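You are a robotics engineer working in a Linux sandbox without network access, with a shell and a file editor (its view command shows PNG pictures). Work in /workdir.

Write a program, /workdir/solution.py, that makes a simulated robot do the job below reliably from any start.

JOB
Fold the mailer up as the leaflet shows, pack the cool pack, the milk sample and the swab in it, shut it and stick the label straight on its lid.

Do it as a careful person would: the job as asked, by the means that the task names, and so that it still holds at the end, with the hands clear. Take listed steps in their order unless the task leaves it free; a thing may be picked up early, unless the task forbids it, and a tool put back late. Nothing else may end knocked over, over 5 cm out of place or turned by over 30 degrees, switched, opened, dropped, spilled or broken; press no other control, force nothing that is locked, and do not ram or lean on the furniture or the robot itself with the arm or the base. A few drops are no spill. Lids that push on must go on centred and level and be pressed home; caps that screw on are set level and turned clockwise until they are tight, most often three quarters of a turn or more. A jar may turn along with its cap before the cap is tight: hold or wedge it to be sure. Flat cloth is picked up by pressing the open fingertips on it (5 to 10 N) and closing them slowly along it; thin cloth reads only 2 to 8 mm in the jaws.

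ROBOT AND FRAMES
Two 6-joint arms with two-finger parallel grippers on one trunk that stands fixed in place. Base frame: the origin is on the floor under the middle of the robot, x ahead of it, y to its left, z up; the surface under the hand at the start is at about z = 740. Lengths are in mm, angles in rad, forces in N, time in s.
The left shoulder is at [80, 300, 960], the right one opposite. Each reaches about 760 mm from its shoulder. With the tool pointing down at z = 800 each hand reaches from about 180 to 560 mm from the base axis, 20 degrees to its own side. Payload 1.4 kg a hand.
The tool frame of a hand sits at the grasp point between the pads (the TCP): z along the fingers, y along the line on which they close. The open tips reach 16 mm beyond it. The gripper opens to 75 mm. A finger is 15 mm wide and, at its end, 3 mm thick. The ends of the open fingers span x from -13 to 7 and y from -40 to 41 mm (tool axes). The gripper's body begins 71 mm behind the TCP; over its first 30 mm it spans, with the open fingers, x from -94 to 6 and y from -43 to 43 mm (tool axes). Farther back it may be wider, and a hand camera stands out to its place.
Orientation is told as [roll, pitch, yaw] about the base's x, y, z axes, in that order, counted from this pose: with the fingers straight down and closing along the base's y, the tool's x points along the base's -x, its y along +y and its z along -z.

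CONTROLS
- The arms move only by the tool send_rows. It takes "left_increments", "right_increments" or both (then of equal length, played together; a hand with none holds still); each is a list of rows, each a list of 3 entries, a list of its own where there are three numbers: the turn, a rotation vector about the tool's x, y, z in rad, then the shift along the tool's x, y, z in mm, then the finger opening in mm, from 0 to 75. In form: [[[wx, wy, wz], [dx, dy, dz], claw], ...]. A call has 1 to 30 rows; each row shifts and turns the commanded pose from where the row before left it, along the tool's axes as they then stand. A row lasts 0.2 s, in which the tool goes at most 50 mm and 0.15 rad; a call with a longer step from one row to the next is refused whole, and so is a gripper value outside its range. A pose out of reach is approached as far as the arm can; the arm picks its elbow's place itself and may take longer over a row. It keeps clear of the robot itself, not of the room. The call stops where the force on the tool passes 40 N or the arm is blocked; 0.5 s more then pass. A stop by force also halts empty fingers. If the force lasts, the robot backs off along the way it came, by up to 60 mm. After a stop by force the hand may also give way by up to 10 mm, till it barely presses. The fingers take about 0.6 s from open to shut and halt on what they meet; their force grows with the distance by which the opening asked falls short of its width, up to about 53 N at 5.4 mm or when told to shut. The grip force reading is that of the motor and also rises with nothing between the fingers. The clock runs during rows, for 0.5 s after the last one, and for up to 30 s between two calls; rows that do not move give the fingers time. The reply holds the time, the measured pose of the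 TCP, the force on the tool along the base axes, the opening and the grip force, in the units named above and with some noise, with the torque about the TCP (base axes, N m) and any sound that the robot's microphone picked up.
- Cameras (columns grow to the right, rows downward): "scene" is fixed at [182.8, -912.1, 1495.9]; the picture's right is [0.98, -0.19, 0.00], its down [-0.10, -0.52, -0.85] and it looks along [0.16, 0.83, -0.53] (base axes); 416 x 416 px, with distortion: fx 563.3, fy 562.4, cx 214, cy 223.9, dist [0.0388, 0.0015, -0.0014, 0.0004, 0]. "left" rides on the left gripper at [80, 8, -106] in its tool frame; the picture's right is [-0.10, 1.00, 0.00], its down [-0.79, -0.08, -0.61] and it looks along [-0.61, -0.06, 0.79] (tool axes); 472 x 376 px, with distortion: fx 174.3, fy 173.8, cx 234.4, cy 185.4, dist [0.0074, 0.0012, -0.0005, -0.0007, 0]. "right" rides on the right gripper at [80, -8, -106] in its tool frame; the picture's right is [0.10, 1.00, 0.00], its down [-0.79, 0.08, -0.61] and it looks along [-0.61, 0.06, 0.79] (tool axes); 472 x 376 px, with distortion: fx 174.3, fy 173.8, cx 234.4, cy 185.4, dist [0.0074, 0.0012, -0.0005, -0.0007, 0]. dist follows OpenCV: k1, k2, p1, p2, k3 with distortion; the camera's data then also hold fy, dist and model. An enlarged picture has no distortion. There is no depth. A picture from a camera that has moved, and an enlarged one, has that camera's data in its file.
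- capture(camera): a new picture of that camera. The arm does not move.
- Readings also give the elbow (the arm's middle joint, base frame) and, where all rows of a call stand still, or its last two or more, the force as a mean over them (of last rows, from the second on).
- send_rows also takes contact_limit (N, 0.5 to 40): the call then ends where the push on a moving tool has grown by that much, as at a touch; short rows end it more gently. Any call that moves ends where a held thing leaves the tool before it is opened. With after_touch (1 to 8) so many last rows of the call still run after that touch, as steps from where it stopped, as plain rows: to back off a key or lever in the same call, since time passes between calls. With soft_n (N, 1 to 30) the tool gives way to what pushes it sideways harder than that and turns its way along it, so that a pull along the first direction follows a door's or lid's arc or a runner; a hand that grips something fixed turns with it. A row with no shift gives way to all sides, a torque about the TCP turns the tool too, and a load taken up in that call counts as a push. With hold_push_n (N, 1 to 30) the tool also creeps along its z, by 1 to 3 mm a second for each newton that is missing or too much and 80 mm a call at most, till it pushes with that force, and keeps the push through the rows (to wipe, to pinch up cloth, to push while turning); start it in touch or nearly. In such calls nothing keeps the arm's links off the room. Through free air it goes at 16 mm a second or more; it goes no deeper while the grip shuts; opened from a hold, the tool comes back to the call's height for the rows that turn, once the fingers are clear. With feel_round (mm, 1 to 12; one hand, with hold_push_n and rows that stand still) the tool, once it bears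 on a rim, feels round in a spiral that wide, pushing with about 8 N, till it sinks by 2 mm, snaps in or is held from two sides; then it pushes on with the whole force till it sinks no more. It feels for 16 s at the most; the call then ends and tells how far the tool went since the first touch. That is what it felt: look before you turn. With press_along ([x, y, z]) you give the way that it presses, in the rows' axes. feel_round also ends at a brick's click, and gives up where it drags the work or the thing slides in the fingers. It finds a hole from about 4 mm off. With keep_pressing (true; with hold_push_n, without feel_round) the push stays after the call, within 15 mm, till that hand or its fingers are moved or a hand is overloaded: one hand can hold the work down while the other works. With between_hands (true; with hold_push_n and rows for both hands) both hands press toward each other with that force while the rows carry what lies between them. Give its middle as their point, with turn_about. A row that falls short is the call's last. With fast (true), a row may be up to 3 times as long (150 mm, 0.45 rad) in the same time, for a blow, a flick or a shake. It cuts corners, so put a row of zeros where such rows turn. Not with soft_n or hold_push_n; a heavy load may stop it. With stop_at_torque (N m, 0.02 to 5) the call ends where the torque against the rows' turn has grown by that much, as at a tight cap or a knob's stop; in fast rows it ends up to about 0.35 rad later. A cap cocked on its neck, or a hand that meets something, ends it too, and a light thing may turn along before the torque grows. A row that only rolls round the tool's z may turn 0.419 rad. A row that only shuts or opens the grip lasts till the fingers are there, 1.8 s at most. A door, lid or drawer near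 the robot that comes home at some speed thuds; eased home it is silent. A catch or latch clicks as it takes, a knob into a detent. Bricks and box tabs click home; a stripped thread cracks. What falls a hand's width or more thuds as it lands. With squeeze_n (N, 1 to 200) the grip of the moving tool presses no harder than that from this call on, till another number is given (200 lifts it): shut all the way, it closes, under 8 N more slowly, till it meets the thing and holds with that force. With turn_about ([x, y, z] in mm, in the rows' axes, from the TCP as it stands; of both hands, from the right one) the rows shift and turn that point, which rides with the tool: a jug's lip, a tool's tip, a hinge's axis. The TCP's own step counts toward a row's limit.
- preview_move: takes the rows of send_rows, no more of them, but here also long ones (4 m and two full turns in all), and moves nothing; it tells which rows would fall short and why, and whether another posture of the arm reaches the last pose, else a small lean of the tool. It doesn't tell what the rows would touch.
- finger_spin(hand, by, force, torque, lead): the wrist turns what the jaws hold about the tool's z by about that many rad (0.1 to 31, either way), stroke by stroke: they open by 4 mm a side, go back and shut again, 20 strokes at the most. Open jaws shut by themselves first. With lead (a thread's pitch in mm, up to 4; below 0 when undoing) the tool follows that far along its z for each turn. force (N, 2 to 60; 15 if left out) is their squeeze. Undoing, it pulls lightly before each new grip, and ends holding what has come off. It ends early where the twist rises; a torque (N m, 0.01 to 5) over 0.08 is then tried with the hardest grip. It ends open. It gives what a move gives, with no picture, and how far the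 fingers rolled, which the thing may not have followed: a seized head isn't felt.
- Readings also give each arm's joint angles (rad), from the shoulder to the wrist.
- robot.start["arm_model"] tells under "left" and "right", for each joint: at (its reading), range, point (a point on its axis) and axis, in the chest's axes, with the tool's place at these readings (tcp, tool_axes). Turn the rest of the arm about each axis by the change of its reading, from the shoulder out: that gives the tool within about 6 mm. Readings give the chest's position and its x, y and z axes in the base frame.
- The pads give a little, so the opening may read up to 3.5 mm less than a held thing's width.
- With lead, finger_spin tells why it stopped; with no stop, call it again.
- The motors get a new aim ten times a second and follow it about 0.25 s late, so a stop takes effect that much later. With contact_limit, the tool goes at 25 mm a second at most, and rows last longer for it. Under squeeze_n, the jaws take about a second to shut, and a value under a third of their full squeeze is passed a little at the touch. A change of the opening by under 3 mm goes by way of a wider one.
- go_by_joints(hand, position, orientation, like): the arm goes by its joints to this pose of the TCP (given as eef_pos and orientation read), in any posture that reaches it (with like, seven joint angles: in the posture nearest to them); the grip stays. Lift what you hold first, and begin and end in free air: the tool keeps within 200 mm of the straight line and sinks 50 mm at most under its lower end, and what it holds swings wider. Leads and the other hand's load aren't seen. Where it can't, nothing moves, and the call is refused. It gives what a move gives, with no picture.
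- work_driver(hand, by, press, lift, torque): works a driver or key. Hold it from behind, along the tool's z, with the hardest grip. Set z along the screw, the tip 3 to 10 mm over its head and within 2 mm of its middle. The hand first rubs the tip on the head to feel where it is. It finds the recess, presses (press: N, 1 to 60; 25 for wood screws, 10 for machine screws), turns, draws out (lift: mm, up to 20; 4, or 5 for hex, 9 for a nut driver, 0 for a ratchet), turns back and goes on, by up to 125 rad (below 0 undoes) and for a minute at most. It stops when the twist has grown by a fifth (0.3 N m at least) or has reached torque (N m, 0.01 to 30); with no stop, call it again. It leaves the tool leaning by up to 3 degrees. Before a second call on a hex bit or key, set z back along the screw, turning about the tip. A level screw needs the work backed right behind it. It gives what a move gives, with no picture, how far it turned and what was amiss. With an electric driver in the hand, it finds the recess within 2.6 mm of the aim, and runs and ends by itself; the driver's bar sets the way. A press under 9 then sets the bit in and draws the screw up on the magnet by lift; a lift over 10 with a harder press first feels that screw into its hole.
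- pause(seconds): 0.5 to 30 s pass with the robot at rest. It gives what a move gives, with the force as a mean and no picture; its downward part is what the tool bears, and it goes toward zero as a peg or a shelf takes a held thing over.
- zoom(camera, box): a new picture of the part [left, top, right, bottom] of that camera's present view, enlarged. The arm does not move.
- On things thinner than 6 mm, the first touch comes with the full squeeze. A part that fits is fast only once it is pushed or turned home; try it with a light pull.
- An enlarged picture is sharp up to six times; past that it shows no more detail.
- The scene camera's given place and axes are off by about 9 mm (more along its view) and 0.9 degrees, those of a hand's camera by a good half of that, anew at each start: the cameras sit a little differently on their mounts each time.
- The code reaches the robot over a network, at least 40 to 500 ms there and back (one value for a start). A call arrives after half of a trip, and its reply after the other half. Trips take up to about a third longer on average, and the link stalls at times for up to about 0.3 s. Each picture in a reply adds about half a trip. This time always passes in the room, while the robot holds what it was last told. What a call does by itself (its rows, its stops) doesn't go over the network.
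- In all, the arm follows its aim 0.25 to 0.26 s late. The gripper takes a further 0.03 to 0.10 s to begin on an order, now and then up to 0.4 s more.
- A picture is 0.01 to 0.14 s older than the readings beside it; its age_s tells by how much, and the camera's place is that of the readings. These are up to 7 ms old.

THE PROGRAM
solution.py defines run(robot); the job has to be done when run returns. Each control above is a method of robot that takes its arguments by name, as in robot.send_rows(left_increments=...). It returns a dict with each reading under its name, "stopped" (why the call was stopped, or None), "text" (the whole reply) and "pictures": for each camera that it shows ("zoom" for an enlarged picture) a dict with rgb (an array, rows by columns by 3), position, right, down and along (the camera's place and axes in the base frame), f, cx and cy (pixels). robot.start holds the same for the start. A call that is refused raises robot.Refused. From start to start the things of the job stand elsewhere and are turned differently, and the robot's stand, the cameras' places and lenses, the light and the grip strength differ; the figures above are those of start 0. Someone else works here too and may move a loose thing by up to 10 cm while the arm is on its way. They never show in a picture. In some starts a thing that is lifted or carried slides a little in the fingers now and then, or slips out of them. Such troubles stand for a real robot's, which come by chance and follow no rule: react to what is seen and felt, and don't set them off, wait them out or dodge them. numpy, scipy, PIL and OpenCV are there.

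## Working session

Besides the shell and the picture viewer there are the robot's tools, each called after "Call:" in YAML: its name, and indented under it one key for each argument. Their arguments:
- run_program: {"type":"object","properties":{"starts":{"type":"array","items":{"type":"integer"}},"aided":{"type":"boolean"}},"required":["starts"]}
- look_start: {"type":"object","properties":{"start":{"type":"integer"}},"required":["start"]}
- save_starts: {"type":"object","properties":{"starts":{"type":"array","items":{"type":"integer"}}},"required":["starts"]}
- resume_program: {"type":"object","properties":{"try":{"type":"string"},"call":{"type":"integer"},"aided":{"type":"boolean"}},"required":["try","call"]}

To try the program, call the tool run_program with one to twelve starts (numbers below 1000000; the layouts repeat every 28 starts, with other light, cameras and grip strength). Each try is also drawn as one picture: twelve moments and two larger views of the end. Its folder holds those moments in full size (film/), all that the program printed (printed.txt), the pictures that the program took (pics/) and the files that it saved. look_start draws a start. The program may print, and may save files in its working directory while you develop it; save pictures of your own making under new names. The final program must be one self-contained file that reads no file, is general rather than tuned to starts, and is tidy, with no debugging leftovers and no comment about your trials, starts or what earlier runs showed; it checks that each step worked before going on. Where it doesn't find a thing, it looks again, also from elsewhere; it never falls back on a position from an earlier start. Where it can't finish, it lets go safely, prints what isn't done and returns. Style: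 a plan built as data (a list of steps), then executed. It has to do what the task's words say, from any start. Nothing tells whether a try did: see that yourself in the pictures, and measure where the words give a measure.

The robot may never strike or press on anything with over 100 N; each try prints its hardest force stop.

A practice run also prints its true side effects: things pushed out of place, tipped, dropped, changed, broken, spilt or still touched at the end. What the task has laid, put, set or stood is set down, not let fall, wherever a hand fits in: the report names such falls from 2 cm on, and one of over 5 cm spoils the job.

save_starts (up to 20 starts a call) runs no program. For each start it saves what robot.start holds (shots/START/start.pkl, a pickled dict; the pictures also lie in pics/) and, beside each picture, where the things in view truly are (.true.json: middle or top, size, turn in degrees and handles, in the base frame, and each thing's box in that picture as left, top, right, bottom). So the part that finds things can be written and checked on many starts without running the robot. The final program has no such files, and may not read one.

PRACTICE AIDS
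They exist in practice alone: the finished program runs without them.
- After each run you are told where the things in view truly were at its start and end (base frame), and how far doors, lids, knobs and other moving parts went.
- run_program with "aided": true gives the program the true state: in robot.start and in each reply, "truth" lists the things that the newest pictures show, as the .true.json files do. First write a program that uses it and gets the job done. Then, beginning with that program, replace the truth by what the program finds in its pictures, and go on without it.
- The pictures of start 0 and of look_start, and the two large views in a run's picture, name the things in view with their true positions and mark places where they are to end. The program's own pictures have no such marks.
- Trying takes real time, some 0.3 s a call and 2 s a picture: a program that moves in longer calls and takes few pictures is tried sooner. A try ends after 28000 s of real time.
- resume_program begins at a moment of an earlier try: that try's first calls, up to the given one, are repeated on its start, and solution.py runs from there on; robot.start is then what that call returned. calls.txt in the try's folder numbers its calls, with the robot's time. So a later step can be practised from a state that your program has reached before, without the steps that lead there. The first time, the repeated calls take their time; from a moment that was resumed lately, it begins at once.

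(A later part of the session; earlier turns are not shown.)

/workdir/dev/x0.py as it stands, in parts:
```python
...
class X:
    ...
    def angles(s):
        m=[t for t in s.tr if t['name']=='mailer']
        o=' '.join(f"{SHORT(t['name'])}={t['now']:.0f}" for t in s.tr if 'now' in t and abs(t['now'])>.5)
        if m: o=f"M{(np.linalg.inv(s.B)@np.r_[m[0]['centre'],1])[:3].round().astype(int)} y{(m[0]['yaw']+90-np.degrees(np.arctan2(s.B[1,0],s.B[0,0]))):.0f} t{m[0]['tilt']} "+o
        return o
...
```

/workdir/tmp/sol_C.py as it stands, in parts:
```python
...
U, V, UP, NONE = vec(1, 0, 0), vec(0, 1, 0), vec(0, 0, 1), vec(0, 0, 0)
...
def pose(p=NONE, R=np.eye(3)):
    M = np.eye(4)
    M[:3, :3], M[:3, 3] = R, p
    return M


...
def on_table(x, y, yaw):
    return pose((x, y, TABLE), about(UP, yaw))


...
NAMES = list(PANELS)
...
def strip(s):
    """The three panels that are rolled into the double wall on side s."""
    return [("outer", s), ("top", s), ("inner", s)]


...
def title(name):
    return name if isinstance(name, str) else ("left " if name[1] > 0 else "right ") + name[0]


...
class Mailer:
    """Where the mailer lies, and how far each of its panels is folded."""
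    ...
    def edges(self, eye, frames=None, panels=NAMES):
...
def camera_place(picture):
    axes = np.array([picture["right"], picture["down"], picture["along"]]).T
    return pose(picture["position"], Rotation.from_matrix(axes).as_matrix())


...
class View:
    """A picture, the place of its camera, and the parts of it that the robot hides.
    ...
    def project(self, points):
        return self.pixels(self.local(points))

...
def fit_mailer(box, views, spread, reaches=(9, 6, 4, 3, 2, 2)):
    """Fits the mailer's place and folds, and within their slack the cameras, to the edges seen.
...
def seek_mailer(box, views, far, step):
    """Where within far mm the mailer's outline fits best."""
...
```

```bash
cd /workdir; sed -n 520,625p runs/109_start254/calls.txt | tr '\n' ';'; echo; ls runs/109_start254/pics/*.png | awk -F/ '{print $NF}' | sort -n | tail -42 | tr '\n' ' '; echo; cat tmp/mont.py; sed -n 1,400p src/f_bench.py
```

```text
520 1051.7 s send_rows;521 1052.2 s zoom;522 1053.1 s preview_move;523 1055.9 s send_rows;524 1062.9 s send_rows;525 1066.7 s send_rows;526 1069.5 s send_rows;527 1074.6 s send_rows;528 1076.6 s send_rows;529 1079.8 s send_rows;530 1082.0 s send_rows;531 1084.6 s send_rows;532 1086.4 s send_rows;533 1091.3 s pause;534 1095.1 s send_rows;535 1097.9 s send_rows;536 1099.8 s send_rows;537 1104.9 s send_rows;538 1106.8 s send_rows;539 1112.2 s send_rows;540 1115.2 s send_rows;541 1122.5 s send_rows;542 1125.1 s send_rows;543 1131.1 s send_rows;544 1134.2 s send_rows;545 1135.9 s send_rows;546 1138.0 s send_rows;547 1139.2 s go_by_joints;548 1140.0 s preview_move;549 1142.7 s send_rows;550 1143.1 s zoom;551 1144.0 s preview_move;552 1146.3 s send_rows;553 1152.1 s send_rows;554 1154.2 s send_rows;555 1158.1 s send_rows;556 1160.3 s send_rows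;557 1163.3 s send_rows;558 1168.3 s pause;559 1170.3 s send_rows;560 1172.0 s send_rows;561 1174.3 s send_rows;562 1176.8 s send_rows;563 1178.6 s send_rows;564 1180.8 s send_rows;565 1182.0 s go_by_joints;566 1182.6 s preview_move;567 1185.1 s send_rows;568 1185.5 s zoom;569 1186.5 s preview_move;570 1189.0 s send_rows;571 1195.0 s send_rows;572 1197.4 s send_rows;573 1200.7 s send_rows;574 1202.8 s send_rows;575 1205.3 s send_rows;576 1210.2 s pause;577 1212.0 s send_rows;578 1213.7 s send_rows;579 1215.8 s send_rows;580 1218.6 s send_rows;581 1220.4 s send_rows;582 1222.5 s send_rows;583 1223.6 s go_by_joints;584 1224.0 s preview_move;585 1226.5 s send_rows;586 1226.9 s zoom;587 1229.5 s send_rows;588 1232.0 s send_rows;589 1233.1 s go_by_joints;590 1233.9 s preview_move;591 1238.8 s send_rows;592 1239.3 s preview_move;593 1240.4 s send_rows;594 1240.8 s zoom;595 1241.4 s zoom;596 1242.4 s preview_move;597 1243.5 s send_rows;598 1243.9 s preview_move;599 1245.1 s send_rows;600 1245.5 s zoom;601 1246.1 s zoom;602 1247.4 s preview_move;603 1250.3 s send_rows;604 1252.3 s send_rows;605 1253.2 s preview_move;606 1256.6 s send_rows;607 1258.5 s send_rows;608 1263.4 s send_rows;609 1265.1 s send_rows;610 1266.8 s send_rows;611 1267.4 s preview_move;612 1270.2 s send_rows;613 1270.9 s preview_move;614 1273.8 s send_rows;615 1274.3 s zoom;616 1274.9 s zoom;617 1276.0 s preview_move;618 1277.2 s send_rows;619 1277.6 s preview_move;620 1278.8 s send_rows;621 1279.2 s zoom;622 1279.8 s zoom;623 1282.5 s preview_move;624 1283.8 s send_rows;625 1284.2 s preview_move;
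350_zoom.png 351_zoom.png 368_zoom.png 369_zoom.png 385_zoom.png 386_zoom.png 404_zoom.png 405_zoom.png 441_zoom.png 442_zoom.png 458_zoom.png 459_zoom.png 477_zoom.png 478_zoom.png 495_zoom.png 496_zoom.png 523_zoom.png 524_zoom.png 546_zoom.png 547_zoom.png 562_zoom.png 563_zoom.png 578_zoom.png 608_zoom.png 627_zoom.png 645_zoom.png 654_zoom.png 655_zoom.png 660_zoom.png 661_zoom.png 675_zoom.png 676_zoom.png 681_zoom.png 682_zoom.png 687_zoom.png 688_zoom.png 693_zoom.png 694_zoom.png 699_zoom.png 700_zoom.png 706_zoom.png 707_zoom.png 
import sys,cv2,numpy as np
out,cols,*fs=sys.argv[1:]; cols=int(cols)
ims=[cv2.resize(cv2.imread(f),(420,335)) for f in fs]
for im,f in zip(ims,fs): cv2.putText(im,f.split('/')[-1][:12],(4,14),0,.5,(0,255,255),1)
while len(ims)%cols: ims.append(ims[0]*0)
cv2.imwrite(out,np.vstack([np.hstack(ims[i:i+cols]) for i in range(0,len(ims),cols)]))
# ---------------------------------------------------------------- keeping track

class Bench:
    """What is known of the things on the table, and the looking that keeps it true."""

    def __init__(self, robot):
        self.rig = Rig(robot)
        self.left, self.right, self.arm = self.rig.left, self.rig.right, self.rig.arm
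        self.tint = dict.fromkeys(("left", "right", "scene"), USUAL_TINT)
        self.box = self.label = self.leaflet = self.edge = None
        self.items, self.packed, self.views, self.unsure, self.clicks_due = {}, {}, [], {}, {}

    def fixtures(self):
        """Points on the wall, the leaflet and the label feeder, or wherever they may be."""
        wall = WALL + self.wall() * V
        if self.label is None:
            low = lattice((150, -620, TABLE + 78), (750, 460, TABLE + 78), 18).reshape(-1, 3)
            return np.vstack([wall, low] + [apply(on_table(585, y, 0), LEAFLET) for y in (-300, 100)])
        return np.vstack([wall, apply(self.leaflet, LEAFLET), apply(self.label, FEEDER)])

    def wall(self):
        """How near a wall may be on the left; the leaflet stands in the middle of the table."""
        return 465 if self.leaflet is None else self.leaflet[1, 3] + 625

    def obstacles(self, but=None):
        places = self.items | {name: self.box.place @ place for name, place in self.packed.items()}
        items = [apply(place, ITEMS[name].points()) for name, place in places.items() if name != but]
        return np.vstack([self.fixtures()] + items + ([self.box.points()] if self.box else []))

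    def travel(self, arm, goal, grip=None, but=None):
        """Takes a hand to goal by a free route; an idle hand in its way is parked first."""
        grip, partner = arm.grip if grip is None else grip, self.arm[-arm.side]
        if not partner.engaged and self.rig.crowded(arm, goal, grip):
            self.park(partner)
        try:
            self.rig.travel(arm, goal, grip, self.obstacles(but))
        except NoRoute:
            if partner.engaged:
                raise
            self.park(partner)
            self.rig.travel(arm, goal, grip, self.obstacles(but))

    def go_to_any(self, arm, tips, grip=None):
        """Takes a hand to the first of these poses that is free and within its reach."""
        things = cKDTree(self.obstacles())
        for tip in tips:
            with suppress(NoRoute):
                if arm.reaches(tip, 3, arm.grip) and arm.gap(tip, arm.grip, things) > 16:
                    return self.travel(arm, tip, grip)
        raise NoRoute(f"the {arm.name} hand has nowhere to go")

    def park(self, arm):
        self.rig.travel(arm, pose((330, 300 * arm.side, 950), stance()), arm.grip, self.obstacles())

    def masked(self, view):
        for arm in self.arm.values():
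            tip = self.rig.tip(arm)
            view.hide(apply(tip, arm.hand(self.rig.width(arm))), 10)
            view.hide(arm.links(tip), 45)
        return view

    def view(self, arm, points=None, slack=1):
        """A new view from a hand's camera, enlarged as far as still holds the points."""
        q, lens, frame = arm.joints(self.rig.read(arm)), self.rig.lens[arm.name], None
        if points is not None:
            local, size = apply(inverse(arm.camera(q)), points), vec(*lens["rgb"].shape[1::-1])
            pixels = (local[:, :2] / local[:, 2:].clip(20) * lens["f"] + (lens["cx"], lens["cy"])).clip(0, size)
            half = size / 2 * np.clip(((np.ptp(pixels, axis=0) + 24) / size).max(), 0.25, 1)
            middle = ((pixels.min(0) + pixels.max(0)) / 2).clip(half, size - half)
            frame = np.r_[middle - half, middle + half].round()
        picture = self.rig.picture(arm.name, frame)
        q = arm.joints(camera_place(picture) @ inverse(arm.mount))
        return self.masked(View(picture, arm.camera(q), self.tint[arm.name], slack))

    def scene_view(self):
        picture = self.rig.picture("scene")
        return self.masked(View(picture, camera_place(picture), self.tint["scene"]))

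    def view_from(self, arm, tips, points=None):
        self.go_to_any(arm, tips)
        return self.view(arm, points)

    def find_mailer(self):
        views = [self.scene_view()] + [self.view(arm) for arm in self.arm.values()]
        for arm in (self.left, self.right, None):
            place, score = find_blank(views)
            if score > 0.3:
                self.box = Mailer(place)
                return
            if arm:
                views.append(self.view_from(arm, [pose((340, 190 * arm.side, 960), stance(0, 0, 15 * arm.side))]))
        raise Trouble("the mailer isn't to be seen")

    def stations(self, arm, count):
        """Poses from which a hand sees the blank, as unlike each other as they can be."""
        chance, things, found = np.random.default_rng(arm.side + 1), cKDTree(self.obstacles()), []
        for _ in range(500):
            yaw, lean_u, lean_v = chance.uniform((-100, -42, -12), (65, 22, 50))
            target = apply(self.box.place, chance.uniform((-30, -50, 0), (90, 50, 0)))
            tip = arm.sighting(target, stance(yaw * arm.side, lean_u, lean_v * arm.side), chance.uniform(260, 380))
            if tip[2, 3] > TABLE + 100 and len(found) < 4 * count and arm.reaches(tip, 7, 75):
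                if arm.gap(tip, 75, things) > 24 and not self.rig.crowded(arm, tip, 75):
                    found.append(arm.posture(tip))
        chosen = [arm.posture(arm.aim)]
        while len(chosen) <= min(count, len(found)):
            chosen.append(max(found, key=lambda q: min(norm(q - other) for other in chosen)))
        q = chosen.pop(0)
        while chosen:
            q = chosen.pop(np.linalg.norm(np.subtract(chosen, q), axis=1).argmin())
            yield arm.tip_at(q)

    def sight_blank(self, arm):
        """Where the camera is, going by the blank alone: a view, or None if that doesn't fit."""
        view = self.view(arm, slack=25)
        swivel_to_blank(view, self.box)
        if fit_mailer(self.box, [view], np.zeros(20), (20, 14, 9, 6, 4, 3, 2, 2))[2] < 35:
            return None
        self.tint[arm.name] = (self.tint[arm.name] + view.tint_at(self.box.points())) / 2
        return view

    def sight_fingertips(self, arm):
        spot = apply(self.box.place, 20 * U) - 45 * U
        self.travel(arm, pose(spot + 105 * UP, stance()), 75)
        self.rig.move({arm: [At(spot + 65 * UP), At()]})
        view = self.view(arm, apply(self.rig.tip(arm), lattice((-30, -55, 0), (30, 55, 0), 10).reshape(-1, 3)))
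        self.rig.move({arm: [At(spot + 105 * UP)]})
        return view, find_fingertips(view, arm.mount)

    def calibrate_arms(self):
        """Learns how far the arms' readings are off, with the flat blank as the measure."""
        self.find_mailer()
        sightings, tips, self.views = [], {}, []
        for arm in self.arm.values():
            self.park(self.arm[-arm.side])
            for tip in self.stations(arm, 17):
                with suppress(NoRoute):
                    self.rig.travel(arm, tip, 75, self.obstacles())
                    if view := self.sight_blank(arm):
                        self.views.append(view)
                        sightings.append((arm, arm.joints(self.rig.read(arm)), inverse(self.box.place) @ view.place))
            if sum(own is arm for own, _, _ in sightings) < 10:
                raise Trouble(f"the {arm.name} camera has seen too little of the blank")
            tips[arm] = self.sight_fingertips(arm)
        self.box.place, misfits = calibrate(self.box.place, sightings, tips)
        for view, (_, _, camera) in zip(self.views, sightings):
            view.move_to(self.box.place @ camera)
        for arm in self.arm.values():
            arm.aim = self.rig.tip(arm)
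            self.rig.move({arm: [At()]})
        if np.percentile(misfits, 70) > 3.5:
            raise Trouble("the views of the blank don't agree")

    def scan(self, arm, attempt=0):
        """Views of the table on this arm's side; from other places at each attempt."""
        s, shift = arm.side, 35 * vec(sin(120 * attempt), cos(120 * attempt) - 1)
        outermost = min(420, self.wall() - 140) if s > 0 else 420
        views = []
        for x, y, yaw, lean in ((400, 200, -80, -5), (370, outermost, -85, 0), (450, 290, 0, -12)):
            with suppress(NoRoute):
                views.append(self.view_from(arm, [pose((*(vec(x, y) + shift) * (1, s), z), stance(yaw * s, lean))
                                                  for z in (975, 950, 925)]))
        return views or [self.view(arm)]

    def search(self, views, marks, level):
        """Roughly where a thing with these marks stands, anywhere before the leaflet."""
        ahead, aside, _ = np.moveaxis(apply(inverse(self.leaflet), np.insert(TABLE_GRID, 2, TABLE, -1)), -1, 0)
        allowed = (TABLE_GRID[..., 0] > self.edge - 30) & ((ahead < 0) | (abs(aside) > 260))
        return max((find_marks(view, marks, level, allowed) for view in views), key=lambda found: found[1])

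    def survey_table(self):
        """Finds the table's edge, the leaflet, the label and the things to pack."""
        left, right = self.scan(self.left), self.scan(self.right)
        views = left + right + self.views[::3]
        self.leaflet, self.edge = find_leaflet(views), find_table_edge(views)
        self.label = self.inspect(self.right, "label", self.search(right, LABEL_MARKS, LABEL_LEVEL)[0])
        for name, item in ITEMS.items():
            place, score = self.search(left, item.marks, TABLE)
            self.items[name] = place if score > 0.35 else self.inspect(self.left, name, place)

    def inspect(self, arm, name, place):
        """The exact place of the label or an item, seen from close by; if it has gone, it is sought."""
        marks, level = (ITEMS[name].marks, TABLE) if name in ITEMS else (LABEL_MARKS, LABEL_LEVEL)
        for attempt in range(4):
            if attempt:
                place = self.search(self.scan(arm, attempt - 1), marks, level)[0]
            bearing = np.degrees(np.arctan2(place[1, 3] - 300 * arm.side, place[0, 3] - 60))
            tips = [arm.sighting(place[:3, 3], about(UP, bearing) @ stance(yaw * arm.side, lean, 0), far)
                    for lean in (8, -5, -18, -30) for yaw in (0, -80) for far in (240, 290)]
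            with suppress(NoRoute):
                view = self.view_from(arm, tips, apply(place, block(190, 190, 30, 60)))
                place, score = fit_marks([view], marks, place)
                if score > 0.45:
                    return place
        raise Trouble(f"the {name} isn't to be seen")

    def box_views(self):
        """Views of the mailer from the hands that are free, each from its own side."""
        free = [arm for arm in self.arm.values() if not arm.engaged]
        middle = pose(self.box.place[:3, 3], about(UP, np.clip(wrap(heading(self.box.place)), -15, 15)))
        for arm in free:
            s = arm.side
            self.go_to_any(arm, [middle @ pose((u, v * s, z), stance(0, lean, 15 * s)) for z in (150, 185)
                                 for u, lean in ((0, 0), (25, 6), (-40, -8), (55, 10)) for v in (185, 150, 225)])
        return [self.view(arm, self.box.points()) for arm in free]

    def expect(self, flap, angle, least, most, along_with=({},)):
        """Notes where a flap is likely to be, and between which angles the next look has to seek it."""
        self.box.angles[flap] = angle
        self.unsure[flap] = [{flap: other} | shape for other in np.arange(least, most + 1, 5) for shape in along_with]

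    def look(self, far=0):
        """Brings the mailer's place and folds up to date; it may have gone as far as this, in mm."""
        for far in (far, 120):
            if self.track(views := self.box_views(), far):
                self.unsure = {}
                return views
        raise Trouble("the mailer isn't as it should be")

    def track(self, views, far):
        box = self.box
        if far:
            box = seek_mailer(box, views, far, max(int(far / 14), 4))
        spread = np.r_[8, 8, 3, 0, [12 if name in self.unsure else 3 for name in NAMES[1:]]]
        box = Mailer(fit_mailer(box, views, spread, (12, 8, 5))[0].place, box.angles)
        for flap in NAMES:
            if self.unsure.get(flap):
                box = max((box.bent(shape) for shape in self.unsure[flap]),
                          key=lambda guess: np.dot(agreement(guess, views, offspring(flap)), (1, -0.25)))
        box = fit_mailer(box, views, spread, (6, 4, 3, 2, 2))[0]
        found, expected = agreement(box, views)
        if found > 0.4 * expected:
            self.box = box
        return self.box is box
```

```bash
cd /workdir/runs/109_start254/pics; python /workdir/tmp/mont.py /workdir/tmp/m.png 3 562_zoom.png 563_zoom.png 578_zoom.png 608_zoom.png 627_zoom.png 645_zoom.png 654_zoom.png 655_zoom.png 675_zoom.png 676_zoom.png 681_zoom.png 682_zoom.png
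```

```text
(no output)
```

View /workdir/tmp/m.png

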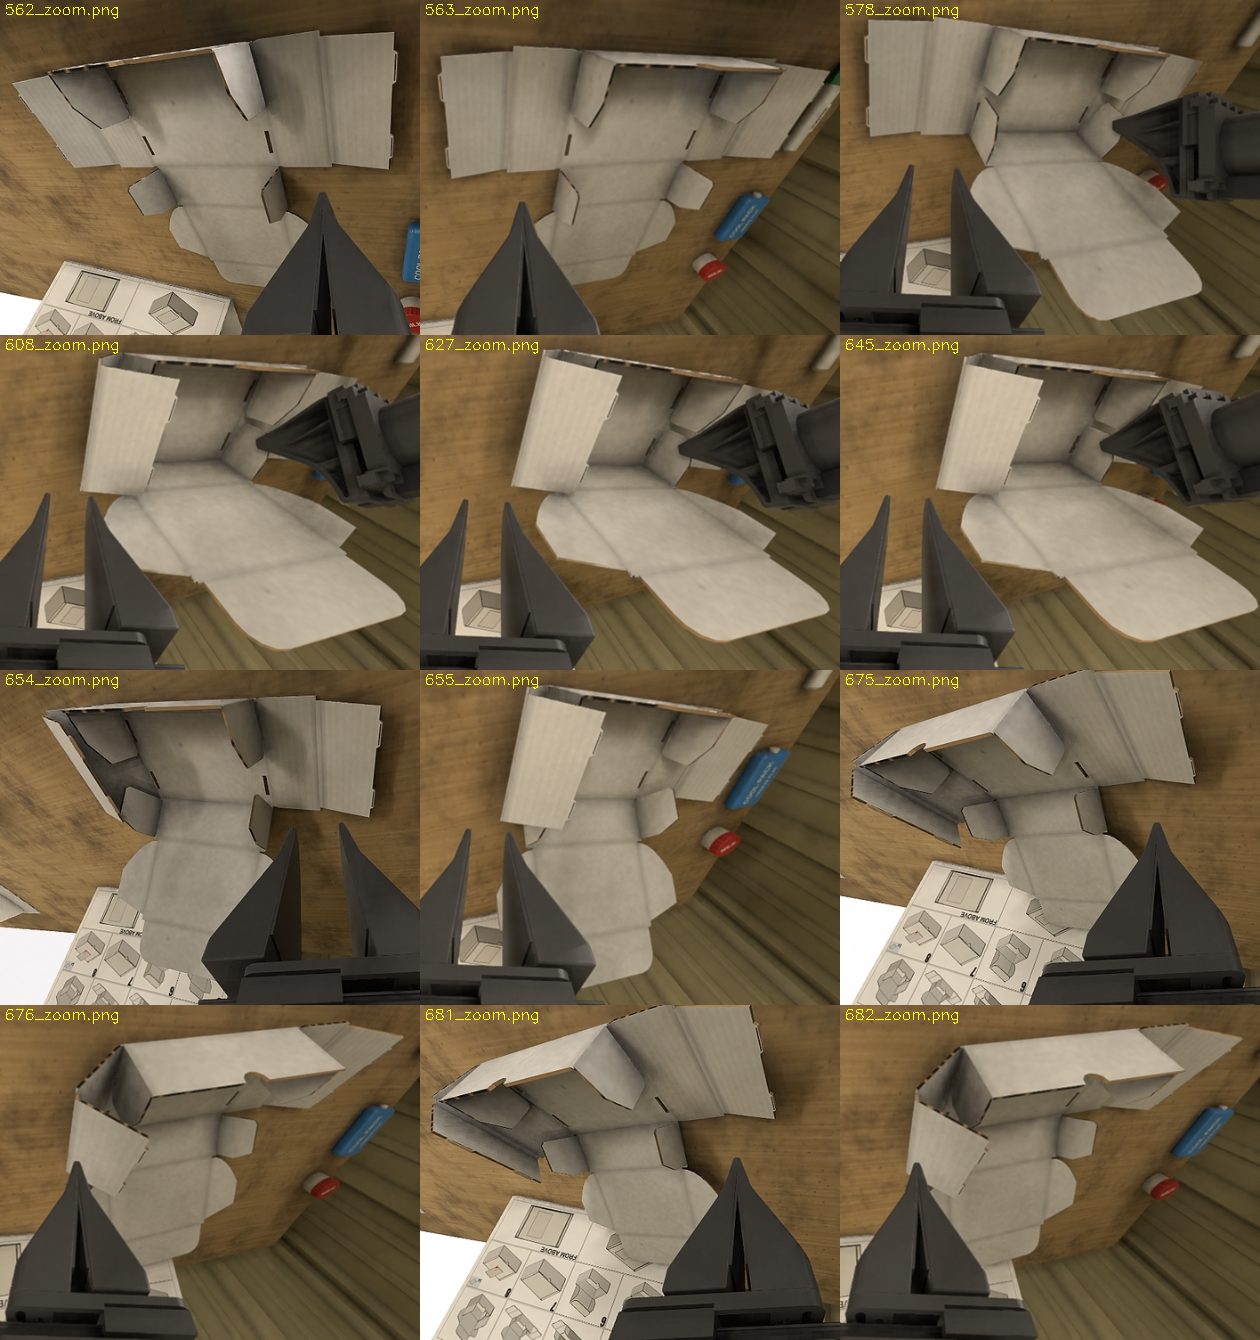

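```bash
cd /workdir/tmp; cat chk.py | head -40; cat ../runs/109_start254/pics/608_zoom.json; echo; sed -n 1,125p ../src/c_mailer.py; grep -n "^def \|^class " ../src/e_vision.py
```

```text
import sys,pickle,glob,copy; sys.path.insert(0,'/workdir/dev')
from h import *
d=pickle.load(open('/workdir/runs/107_start180/look0471.pkl','rb'))
views=[unraw(r) for r in d['views']]
print(len(views),views[0].tint)
b,sp,n=fit_mailer(d['prior'],views,np.r_[8,8,3,np.full(len(NAMES),5.)]); print(n,xyy(inverse(b.place)@d['gauge']@d['P']),b.angles['back'],b.points().shape)
{"position": [262.1, -122.8, 1007.0], "right": [0.0103, 0.9629, 0.2697], "down": [0.7815, -0.176, 0.5986], "along": [0.6238, 0.2046, -0.7543], "f": 294.5, "cx": 73.8, "cy": 199.5, "age_s": 0.03}
# ---------------------------------------------------------------- the mailer

CARD = 2.8
CREASE_STIFFNESS = 0.026   # N mm for each mm of crease and each degree from its rest

Panel = namedtuple("Panel", "parent hinge out crease outline")


def mirrored(half):
    return half + [(u, -v) for u, v in reversed(half) if v]


def blank_panels():
    """Each panel as it lies in the flat blank; it folds up about hinge, across out."""
    notch = [(-109, 0), (-110.5, 5.5), (-114.5, 9.5), (-120, 11)]
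    tuck_corner = [(273, 76), (281, 74.5), (288, 70), (292.5, 63), (294, 55)]
    panels = {
        "floor": (None, NONE, U, 0, mirrored([(-59, 90.6), (59, 90.6)])),
        "front": ("floor", -59 * U, -U, 177, mirrored(notch + [(-120, 88.5), (-59, 88.5)])),
        "back": ("floor", 59 * U, U, 177, mirrored([(59, 88.5), (120, 88.5)])),
        "lid": ("back", 120 * U, U, 162, mirrored([(120, 81), (235, 81)])),
        "tuck": ("lid", 235 * U, U, 152, mirrored([(235, 76)] + tuck_corner))}
    ear = [(62, 87.6), (118, 87.6), (116, 119), (101.5, 143.5), (66, 143.5), (62, 139.5)]
    wing = [(124.5, 79.5), (126.5, 90), (131, 99), (141, 110), (156, 122), (175, 132.5),
            (213.5, 132.5), (231, 79.5)]
    for s in (1, -1):
        for name, parent, u, v, crease, outline in [
                ("front ear", "front", -90, 87.6, 56, [(-u, v) for u, v in ear]),
                ("back ear", "back", 90, 87.6, 56, ear),
                ("wing", "lid", 185, 79.5, 106, wing),
                ("outer", "floor", 0, 90.6, 122, [(-61, 90.6), (61, 90.6), (61, 151.3), (-61, 151.3)]),
                ("top", ("outer", s), 0, 151.3, 122, [(-59, 151.3), (59, 151.3), (57, 158.8), (-57, 158.8)]),
                ("inner", ("top", s), 0, 158.8, 114, [(-57, 158.8), (57, 158.8), (54, 219.5), (-54, 219.5)])]:
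            panels[name, s] = (parent, vec(u, v * s, 0), V * s, crease, [(u, v * s) for u, v in outline])
    return {name: Panel(parent, hinge + UP * CARD / 2, out, crease, np.array(outline, float))
            for name, (parent, hinge, out, crease, outline) in panels.items()}


PANELS = blank_panels()
NAMES = list(PANELS)


def lineage(name):
    """A panel and those whose folding moves it."""
    return [name] + lineage(PANELS[name].parent) if name else []


def offspring(name):
    """A panel and those that its folding moves."""
    return [other for other in NAMES if name in lineage(other)]


def strip(s):
    """The three panels that are rolled into the double wall on side s."""
    return [("outer", s), ("top", s), ("inner", s)]


# The folds in which a strip's three panels stay by themselves.
STRIP_LIFTED = [(0, top, inner) for top in range(0, 25, 4) for inner in (2, 12, 22) if top + inner < 36]
STRIP_CURLS = [(10, 12), (30, 5), (42, 35), (50, 62), (35, 72)]
STRIP_SPRUNG = [(outer, *curl) for outer in range(5, 86, 5) for curl in STRIP_CURLS]
STRIP_LOCKED = (90, 90, 90)


def title(name):
    return name if isinstance(name, str) else ("left " if name[1] > 0 else "right ") + name[0]


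def panel_points(outline, step=8):
    grid = lattice(outline.min(0) + step / 2, outline.max(0), step).reshape(-1, 2)
    rim = [spaced(a, b, step) for a, b in zip(outline, np.roll(outline, 1, 0))]
    flat = np.vstack([grid[within(outline, grid)]] + rim)
    return np.c_[flat, np.full(len(flat), CARD / 2)]


def blank_chart():
    """The number of the panel at each millimetre of the flat blank, counted from (-300, -300)."""
    chart = np.full((601, 601), -1, np.int32)
    for number, panel in enumerate(PANELS.values()):
        cv2.fillPoly(chart, [(panel.outline[:, ::-1] + 300).round().astype(np.int32)], number)
    return chart


def panel_at(points, chart=blank_chart()):
    cells = (np.nan_to_num(points[..., :2]) + 300.5).clip(0, 600).astype(int)
    return chart[cells[..., 0], cells[..., 1]]


def blank_rims(step=7):
    """Points along the sides of all panels: the panel's number, the point and the way outward."""
    rims = []
    for number, panel in enumerate(PANELS.values()):
        for a, b in zip(panel.outline, np.roll(panel.outline, 1, 0)):
            out = unit(b - a)[::-1] * (1, -1)
            out = -out if within(panel.outline, np.array([(a + b) / 2 + out]))[0] else out
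            count = int(norm(b - a) / step)
            rims += [(number, *(a + (b - a) * (i + 0.5) / count), CARD / 2, *out, 0) for i in range(count)]
    rims = np.array(rims)
    return rims[:, 0].astype(int), rims[:, 1:4], rims[:, 4:]


# The edges that an eye can see: each one's panel, its point, the way across it in the
# eye's view, and whether it has something other than the mailer behind it.
Edges = namedtuple("Edges", "panel point across lone")


class Mailer:
    """Where the mailer lies, and how far each of its panels is folded."""

    POINTS = {name: panel_points(panel.outline) for name, panel in PANELS.items()}
    RIMS = blank_rims()
    MOVED_BY = np.array([[hinge in lineage(name) for hinge in NAMES] for name in NAMES])

    def __init__(self, place, angles=None):
        self.place = place
        self.angles = dict.fromkeys(PANELS, 0.0) | (angles or {})

    def bent(self, angles):
        return Mailer(self.place, self.angles | angles)

    def fold(self, name):
        panel = PANELS[name]
        R = about(cross(panel.out, UP), self.angles[name])
        return pose(panel.hinge - R @ panel.hinge, R)

8:def ramp(values, low, high):
12:class View:
90:def overhead(views, image_of, grid, height):
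97:def best_match(grid, maps, template, size, yaws):
110:def find_blank(views):
119:def mark_template(mark, points, soft):
125:def find_marks(view, marks, level, allowed):
135:def fit_marks(views, marks, place, steps=(6, 4, 2, 1)):
156:def find_print(view, place):
164:def find_leaflet(views):
174:def find_table_edge(views):
183:def edge_offsets(view, edges, reach):
202:def fit_mailer(box, views, spread, reaches=(9, 6, 4, 3, 2, 2)):
241:def agreement(box, views, panels=NAMES):
252:def outline_fit(view, edges, motions, soft):
262:def seek_mailer(box, views, far, step):
272:def swivel_to_blank(view, box):
284:def find_fingertips(view, mount):
299:def calibrate(place, sightings, tips):
```

```bash
cd /workdir/tmp; sed -n 12,45p ../src/e_vision.py; sed -n 200,272p ../src/e_vision.py
```

```text
class View:
    """A picture, the place of its camera, and the parts of it that the robot hides.

    Colours are logarithms, counted from the tint that this camera gives the card, and
    from the brightness that this picture gives the table.
    """

    def __init__(self, picture, place, tint=USUAL_TINT, slack=1.0):
        self.place, self.eye, self.tint, self.slack = place, place[:3, 3], tint, slack
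        self.focal = vec(picture["f"], picture.get("fy", picture["f"]))
        self.centre = vec(picture["cx"], picture["cy"])
        self.distortion = picture.get("dist", np.zeros(5))
        logs = cv2.GaussianBlur(np.log(picture["rgb"].astype(np.float32) + 8), (0, 0), 0.6) - np.float32(tint)
        self.warmth = cv2.GaussianBlur(logs[..., 0] - logs[..., 2], (0, 0), 0.8)
        self.hidden = np.zeros(self.warmth.shape, np.uint8)
        wood = self.overhead(self.warmth, MID_TABLE)[0] > 0.25
        table = self.read(logs[..., 1], self.project(MID_TABLE[wood])) if wood.sum() > 9 else logs[..., 1] - 0.3
        self.red, self.green, self.blue = cv2.split(logs - np.median(table))

    def move_to(self, place):
        self.place, self.eye = place, place[:3, 3]

    def local(self, points):
        return (points - self.eye) @ self.place[:3, :3]

    def pixels(self, local):
        k1, k2, p1, p2, k3 = self.distortion
        x, y = np.moveaxis(local[..., :2] / local[..., 2:].clip(1), -1, 0)
        r = (x * x + y * y).clip(None, 4)
        radial = 1 + r * (k1 + r * (k2 + r * k3))
        bent = np.stack([x * radial + 2 * p1 * x * y + p2 * (r + 2 * x * x),
                         y * radial + 2 * p2 * x * y + p1 * (r + 2 * y * y)], -1)
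        return bent * self.focal + self.centre



def fit_mailer(box, views, spread, reaches=(9, 6, 4, 3, 2, 2)):
    """Fits the mailer's place and folds, and within their slack the cameras, to the edges seen.

    spread tells by how much each may be off: x, y and yaw, then each panel's fold.  Returns
    the fitted mailer, what is left of the spread, and the number of edge points that agree.
    """
    spread = np.r_[spread, np.outer([view.slack for view in views], [0.22] * 3 + [0.9] * 3).ravel()] + 1e-4
    change, own = np.zeros(len(spread)), 3 + len(NAMES)
    for reach in reaches:
        frames, rows = box.frames(), []
        axes = np.array([F[:3, :3] @ cross(panel.out, UP) for F, panel in zip(frames, PANELS.values())])
        hinges = np.array([apply(F, panel.hinge) for F, panel in zip(frames, PANELS.values())])
        for number, view in enumerate(views):
            edges = box.edges(view.eye, frames)
            offset, trust, grain = edge_offsets(view, edges, reach)
            moment = np.radians(cross(edges.point, edges.across))
            J = np.zeros((len(offset), len(spread)))
            J[:, :2] = edges.across[:, :2]
            J[:, 2] = np.radians(cross(edges.point - box.place[:3, 3], edges.across)[:, 2])
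            J[:, 3:own] = moment @ axes.T - edges.across @ np.radians(cross(axes, hinges)).T
            J[:, 3:own] *= box.MOVED_BY[edges.panel]
            about_eye = np.radians(cross(edges.point - view.eye, edges.across))
            J[:, own + 6 * number:][:, :6] = -np.c_[about_eye, edges.across]
            rows.append((J, offset, trust, np.hypot(grain / 2, reach / 4)))
        J, offset, trust, noise = map(np.concatenate, zip(*rows))
        move = np.zeros(len(spread))
        for scale in (3, 2, 1.5, 1.5):
            weight = trust / (1 + ((offset - J @ move) / noise / scale) ** 2) ** 2 / (2 * noise) ** 2
            information = J.T @ (J * weight[:, None]) + np.diag(spread ** -2)
            move = np.linalg.solve(information, J.T @ (weight * offset) - change * spread ** -2)
        change += move
        box = Mailer(on_table(*box.place[:2, 3] + move[:2], heading(box.place) + move[2]),
                     {name: box.angles[name] + turn for name, turn in zip(NAMES, move[3:own])})
        for view, shift in zip(views, move[own:].reshape(-1, 6)):
            view.move_to(pose(view.eye + shift[3:], about(shift[:3], 1) @ view.place[:3, :3]))
    left = np.sqrt(np.diag(np.linalg.inv(information)))[:own]
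    return box, left, (trust * (abs(offset - J @ move) < 2 * noise)).sum()


def agreement(box, views, panels=NAMES):
    """How many points on the edges of these panels the views bear out, and how many they should."""
    frames, found, expected = box.frames(), 0, 0
    for view in views:
        edges = box.edges(view.eye, frames, panels)
        offset, trust, _ = edge_offsets(view, edges, 5)
        found += trust @ np.exp(-(offset / 2.5) ** 2 / 2)
        expected += view.shows(view.project(edges.point)) @ np.where(edges.lone, 1, 0.15)
    return found, expected


def outline_fit(view, edges, motions, soft):
    """How well the mailer's outline fits a view after each of these motions of the mailer."""
    card, score = gaussian_filter(view.colour("pale") - view.colour("wood"), 2), 0
    for side in (-1, 1):
        points = (edges.point + soft * side * edges.across)[edges.lone][::2]
        pixels = view.project(points @ motions[:, :3, :3].swapaxes(1, 2) + motions[:, None, :3, 3])
        score = score - side * (view.read(card, pixels) * view.shows(pixels)).sum(1)
    return score


def seek_mailer(box, views, far, step):
    """Where within far mm the mailer's outline fits best."""
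    shifts = lattice((-far, -far, -far / 4), (far, far, far / 4), 1)[::step, ::step, ::step // 2].reshape(-1, 3)
    places = np.tile(box.place, (len(shifts), 1, 1))
    places[:, :2, 3] += shifts[:, :2]
    places[:, :3, :3] = Rotation.from_rotvec(shifts[:, 2:] * UP, degrees=True).as_matrix() @ box.place[:3, :3]
    scores = sum(outline_fit(view, box.edges(view.eye), places @ inverse(box.place), step) for view in views)
    return Mailer(places[scores.argmax()], box.angles)


def swivel_to_blank(view, box):
```

```bash
cd /workdir/tmp; cat > off.py <<'E'
import sys,json; sys.path.insert(0,'/workdir/tmp')
from sol_C import *
from multiprocessing import Pool
def one(a):
    f,shape=a
    p=json.load(open(f+'.json')); p['rgb']=cv2.imread(f+'.png')[...,::-1]
    ang={'front':89,'back':87,('front ear',1):84,('front ear',-1):86,('back ear',-1):85,('back ear',1):78,('inner',1):15,('top',1):5}
    best=None
    for sh in shape:
      for z in (-15,0,15):
        v=View(p,pose(UP*z)@camera_place(p),slack=25)
        box=Mailer(on_table(375,0,0),ang|dict(zip(strip(-1),sh)))
        box=seek_mailer(box,[v],60,4)
        box=fit_mailer(box,[v],np.r_[8,8,3,0,[3]*(len(NAMES)-1)],(14,9,6))[0]
        box,left,n=fit_mailer(box,[v],np.r_[8,8,3,0,[8]*(len(NAMES)-1)],(8,6,4,3,2,2,2))
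        if best is None or n>best[0]: best=(n,box,left,v)
    n,box,left,v=best
    im=cv2.resize(p['rgb'][...,::-1].copy(),None,fx=1.5,fy=1.5)
    for x,y in v.project(box.edges(v.eye).point)*1.5: cv2.circle(im,(int(x),int(y)),1,(0,0,255),-1)
    cv2.imwrite('o_'+f.split('/')[-1]+'.png',im)
    return f[-8:],round(n),{title(k):(round(box.angles[k],1),round(left[3+NAMES.index(k)],1)) for k in ['front','back','lid',('front ear',-1),('back ear',-1),*strip(-1)]}
d='/workdir/runs/109_start254/pics/'
sp=[(60,42,35),(75,50,62),(60,50,62),(60,35,72),(75,35,72)]
with Pool(4) as P:
    for r in P.map(one,[(d+'578_zoom',[(0,4,18)]),(d+'608_zoom',sp),(d+'627_zoom',sp),(d+'645_zoom',sp)]): print(r)
E
timeout 200 python off.py; python - <<'E'
import cv2,numpy as np
i=[cv2.imread(f'/workdir/tmp/o_{n}_zoom.png') for n in (578,608,627,645)]
cv2.imwrite('/workdir/tmp/m.png',np.vstack([np.hstack(i[:2]),np.hstack(i[2:])]))
E
```

```text
('578_zoom', 183, {'front': (np.float64(83.9), np.float64(1.1)), 'back': (np.float64(77.3), np.float64(1.1)), 'lid': (np.float64(2.7), np.float64(1.3)), 'right front ear': (np.float64(87.8), np.float64(2.5)), 'right back ear': (np.float64(89.8), np.float64(1.4)), 'right outer': (np.float64(2.2), np.float64(1.6)), 'right top': (np.float64(-0.3), np.float64(5.8)), 'right inner': (np.float64(15.2), np.float64(5.5))})
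('608_zoom', 167, {'front': (np.float64(83.9), np.float64(0.9)), 'back': (np.float64(87.6), np.float64(1.0)), 'lid': (np.float64(1.0), np.float64(1.4)), 'right front ear': (np.float64(88.4), np.float64(7.0)), 'right back ear': (np.float64(85.0), np.float64(8.0)), 'right outer': (np.float64(49.1), np.float64(0.8)), 'right top': (np.float64(30.3), np.float64(3.4)), 'right inner': (np.float64(68.5), np.float64(5.0))})
('627_zoom', 136, {'front': (np.float64(84.8), np.float64(0.9)), 'back': (np.float64(90.1), np.float64(0.9)), 'lid': (np.float64(0.8), np.float64(1.4)), 'right front ear': (np.float64(85.2), np.float64(7.8)), 'right back ear': (np.float64(85.0), np.float64(8.0)), 'right outer': (np.float64(49.0), np.float64(0.7)), 'right top': (np.float64(48.2), np.float64(5.3)), 'right inner': (np.float64(62.5), np.float64(5.1))})
('645_zoom', 157, {'front': (np.float64(85.1), np.float64(1.0)), 'back': (np.float64(90.8), np.float64(1.1)), 'lid': (np.float64(-1.8), np.float64(1.4)), 'right front ear': (np.float64(87.4), np.float64(7.8)), 'right back ear': (np.float64(85.0), np.float64(8.0)), 'right outer': (np.float64(55.2), np.float64(1.5)), 'right top': (np.float64(35.7), np.float64(5.7)), 'right inner': (np.float64(69.4), np.float64(4.7))})
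```

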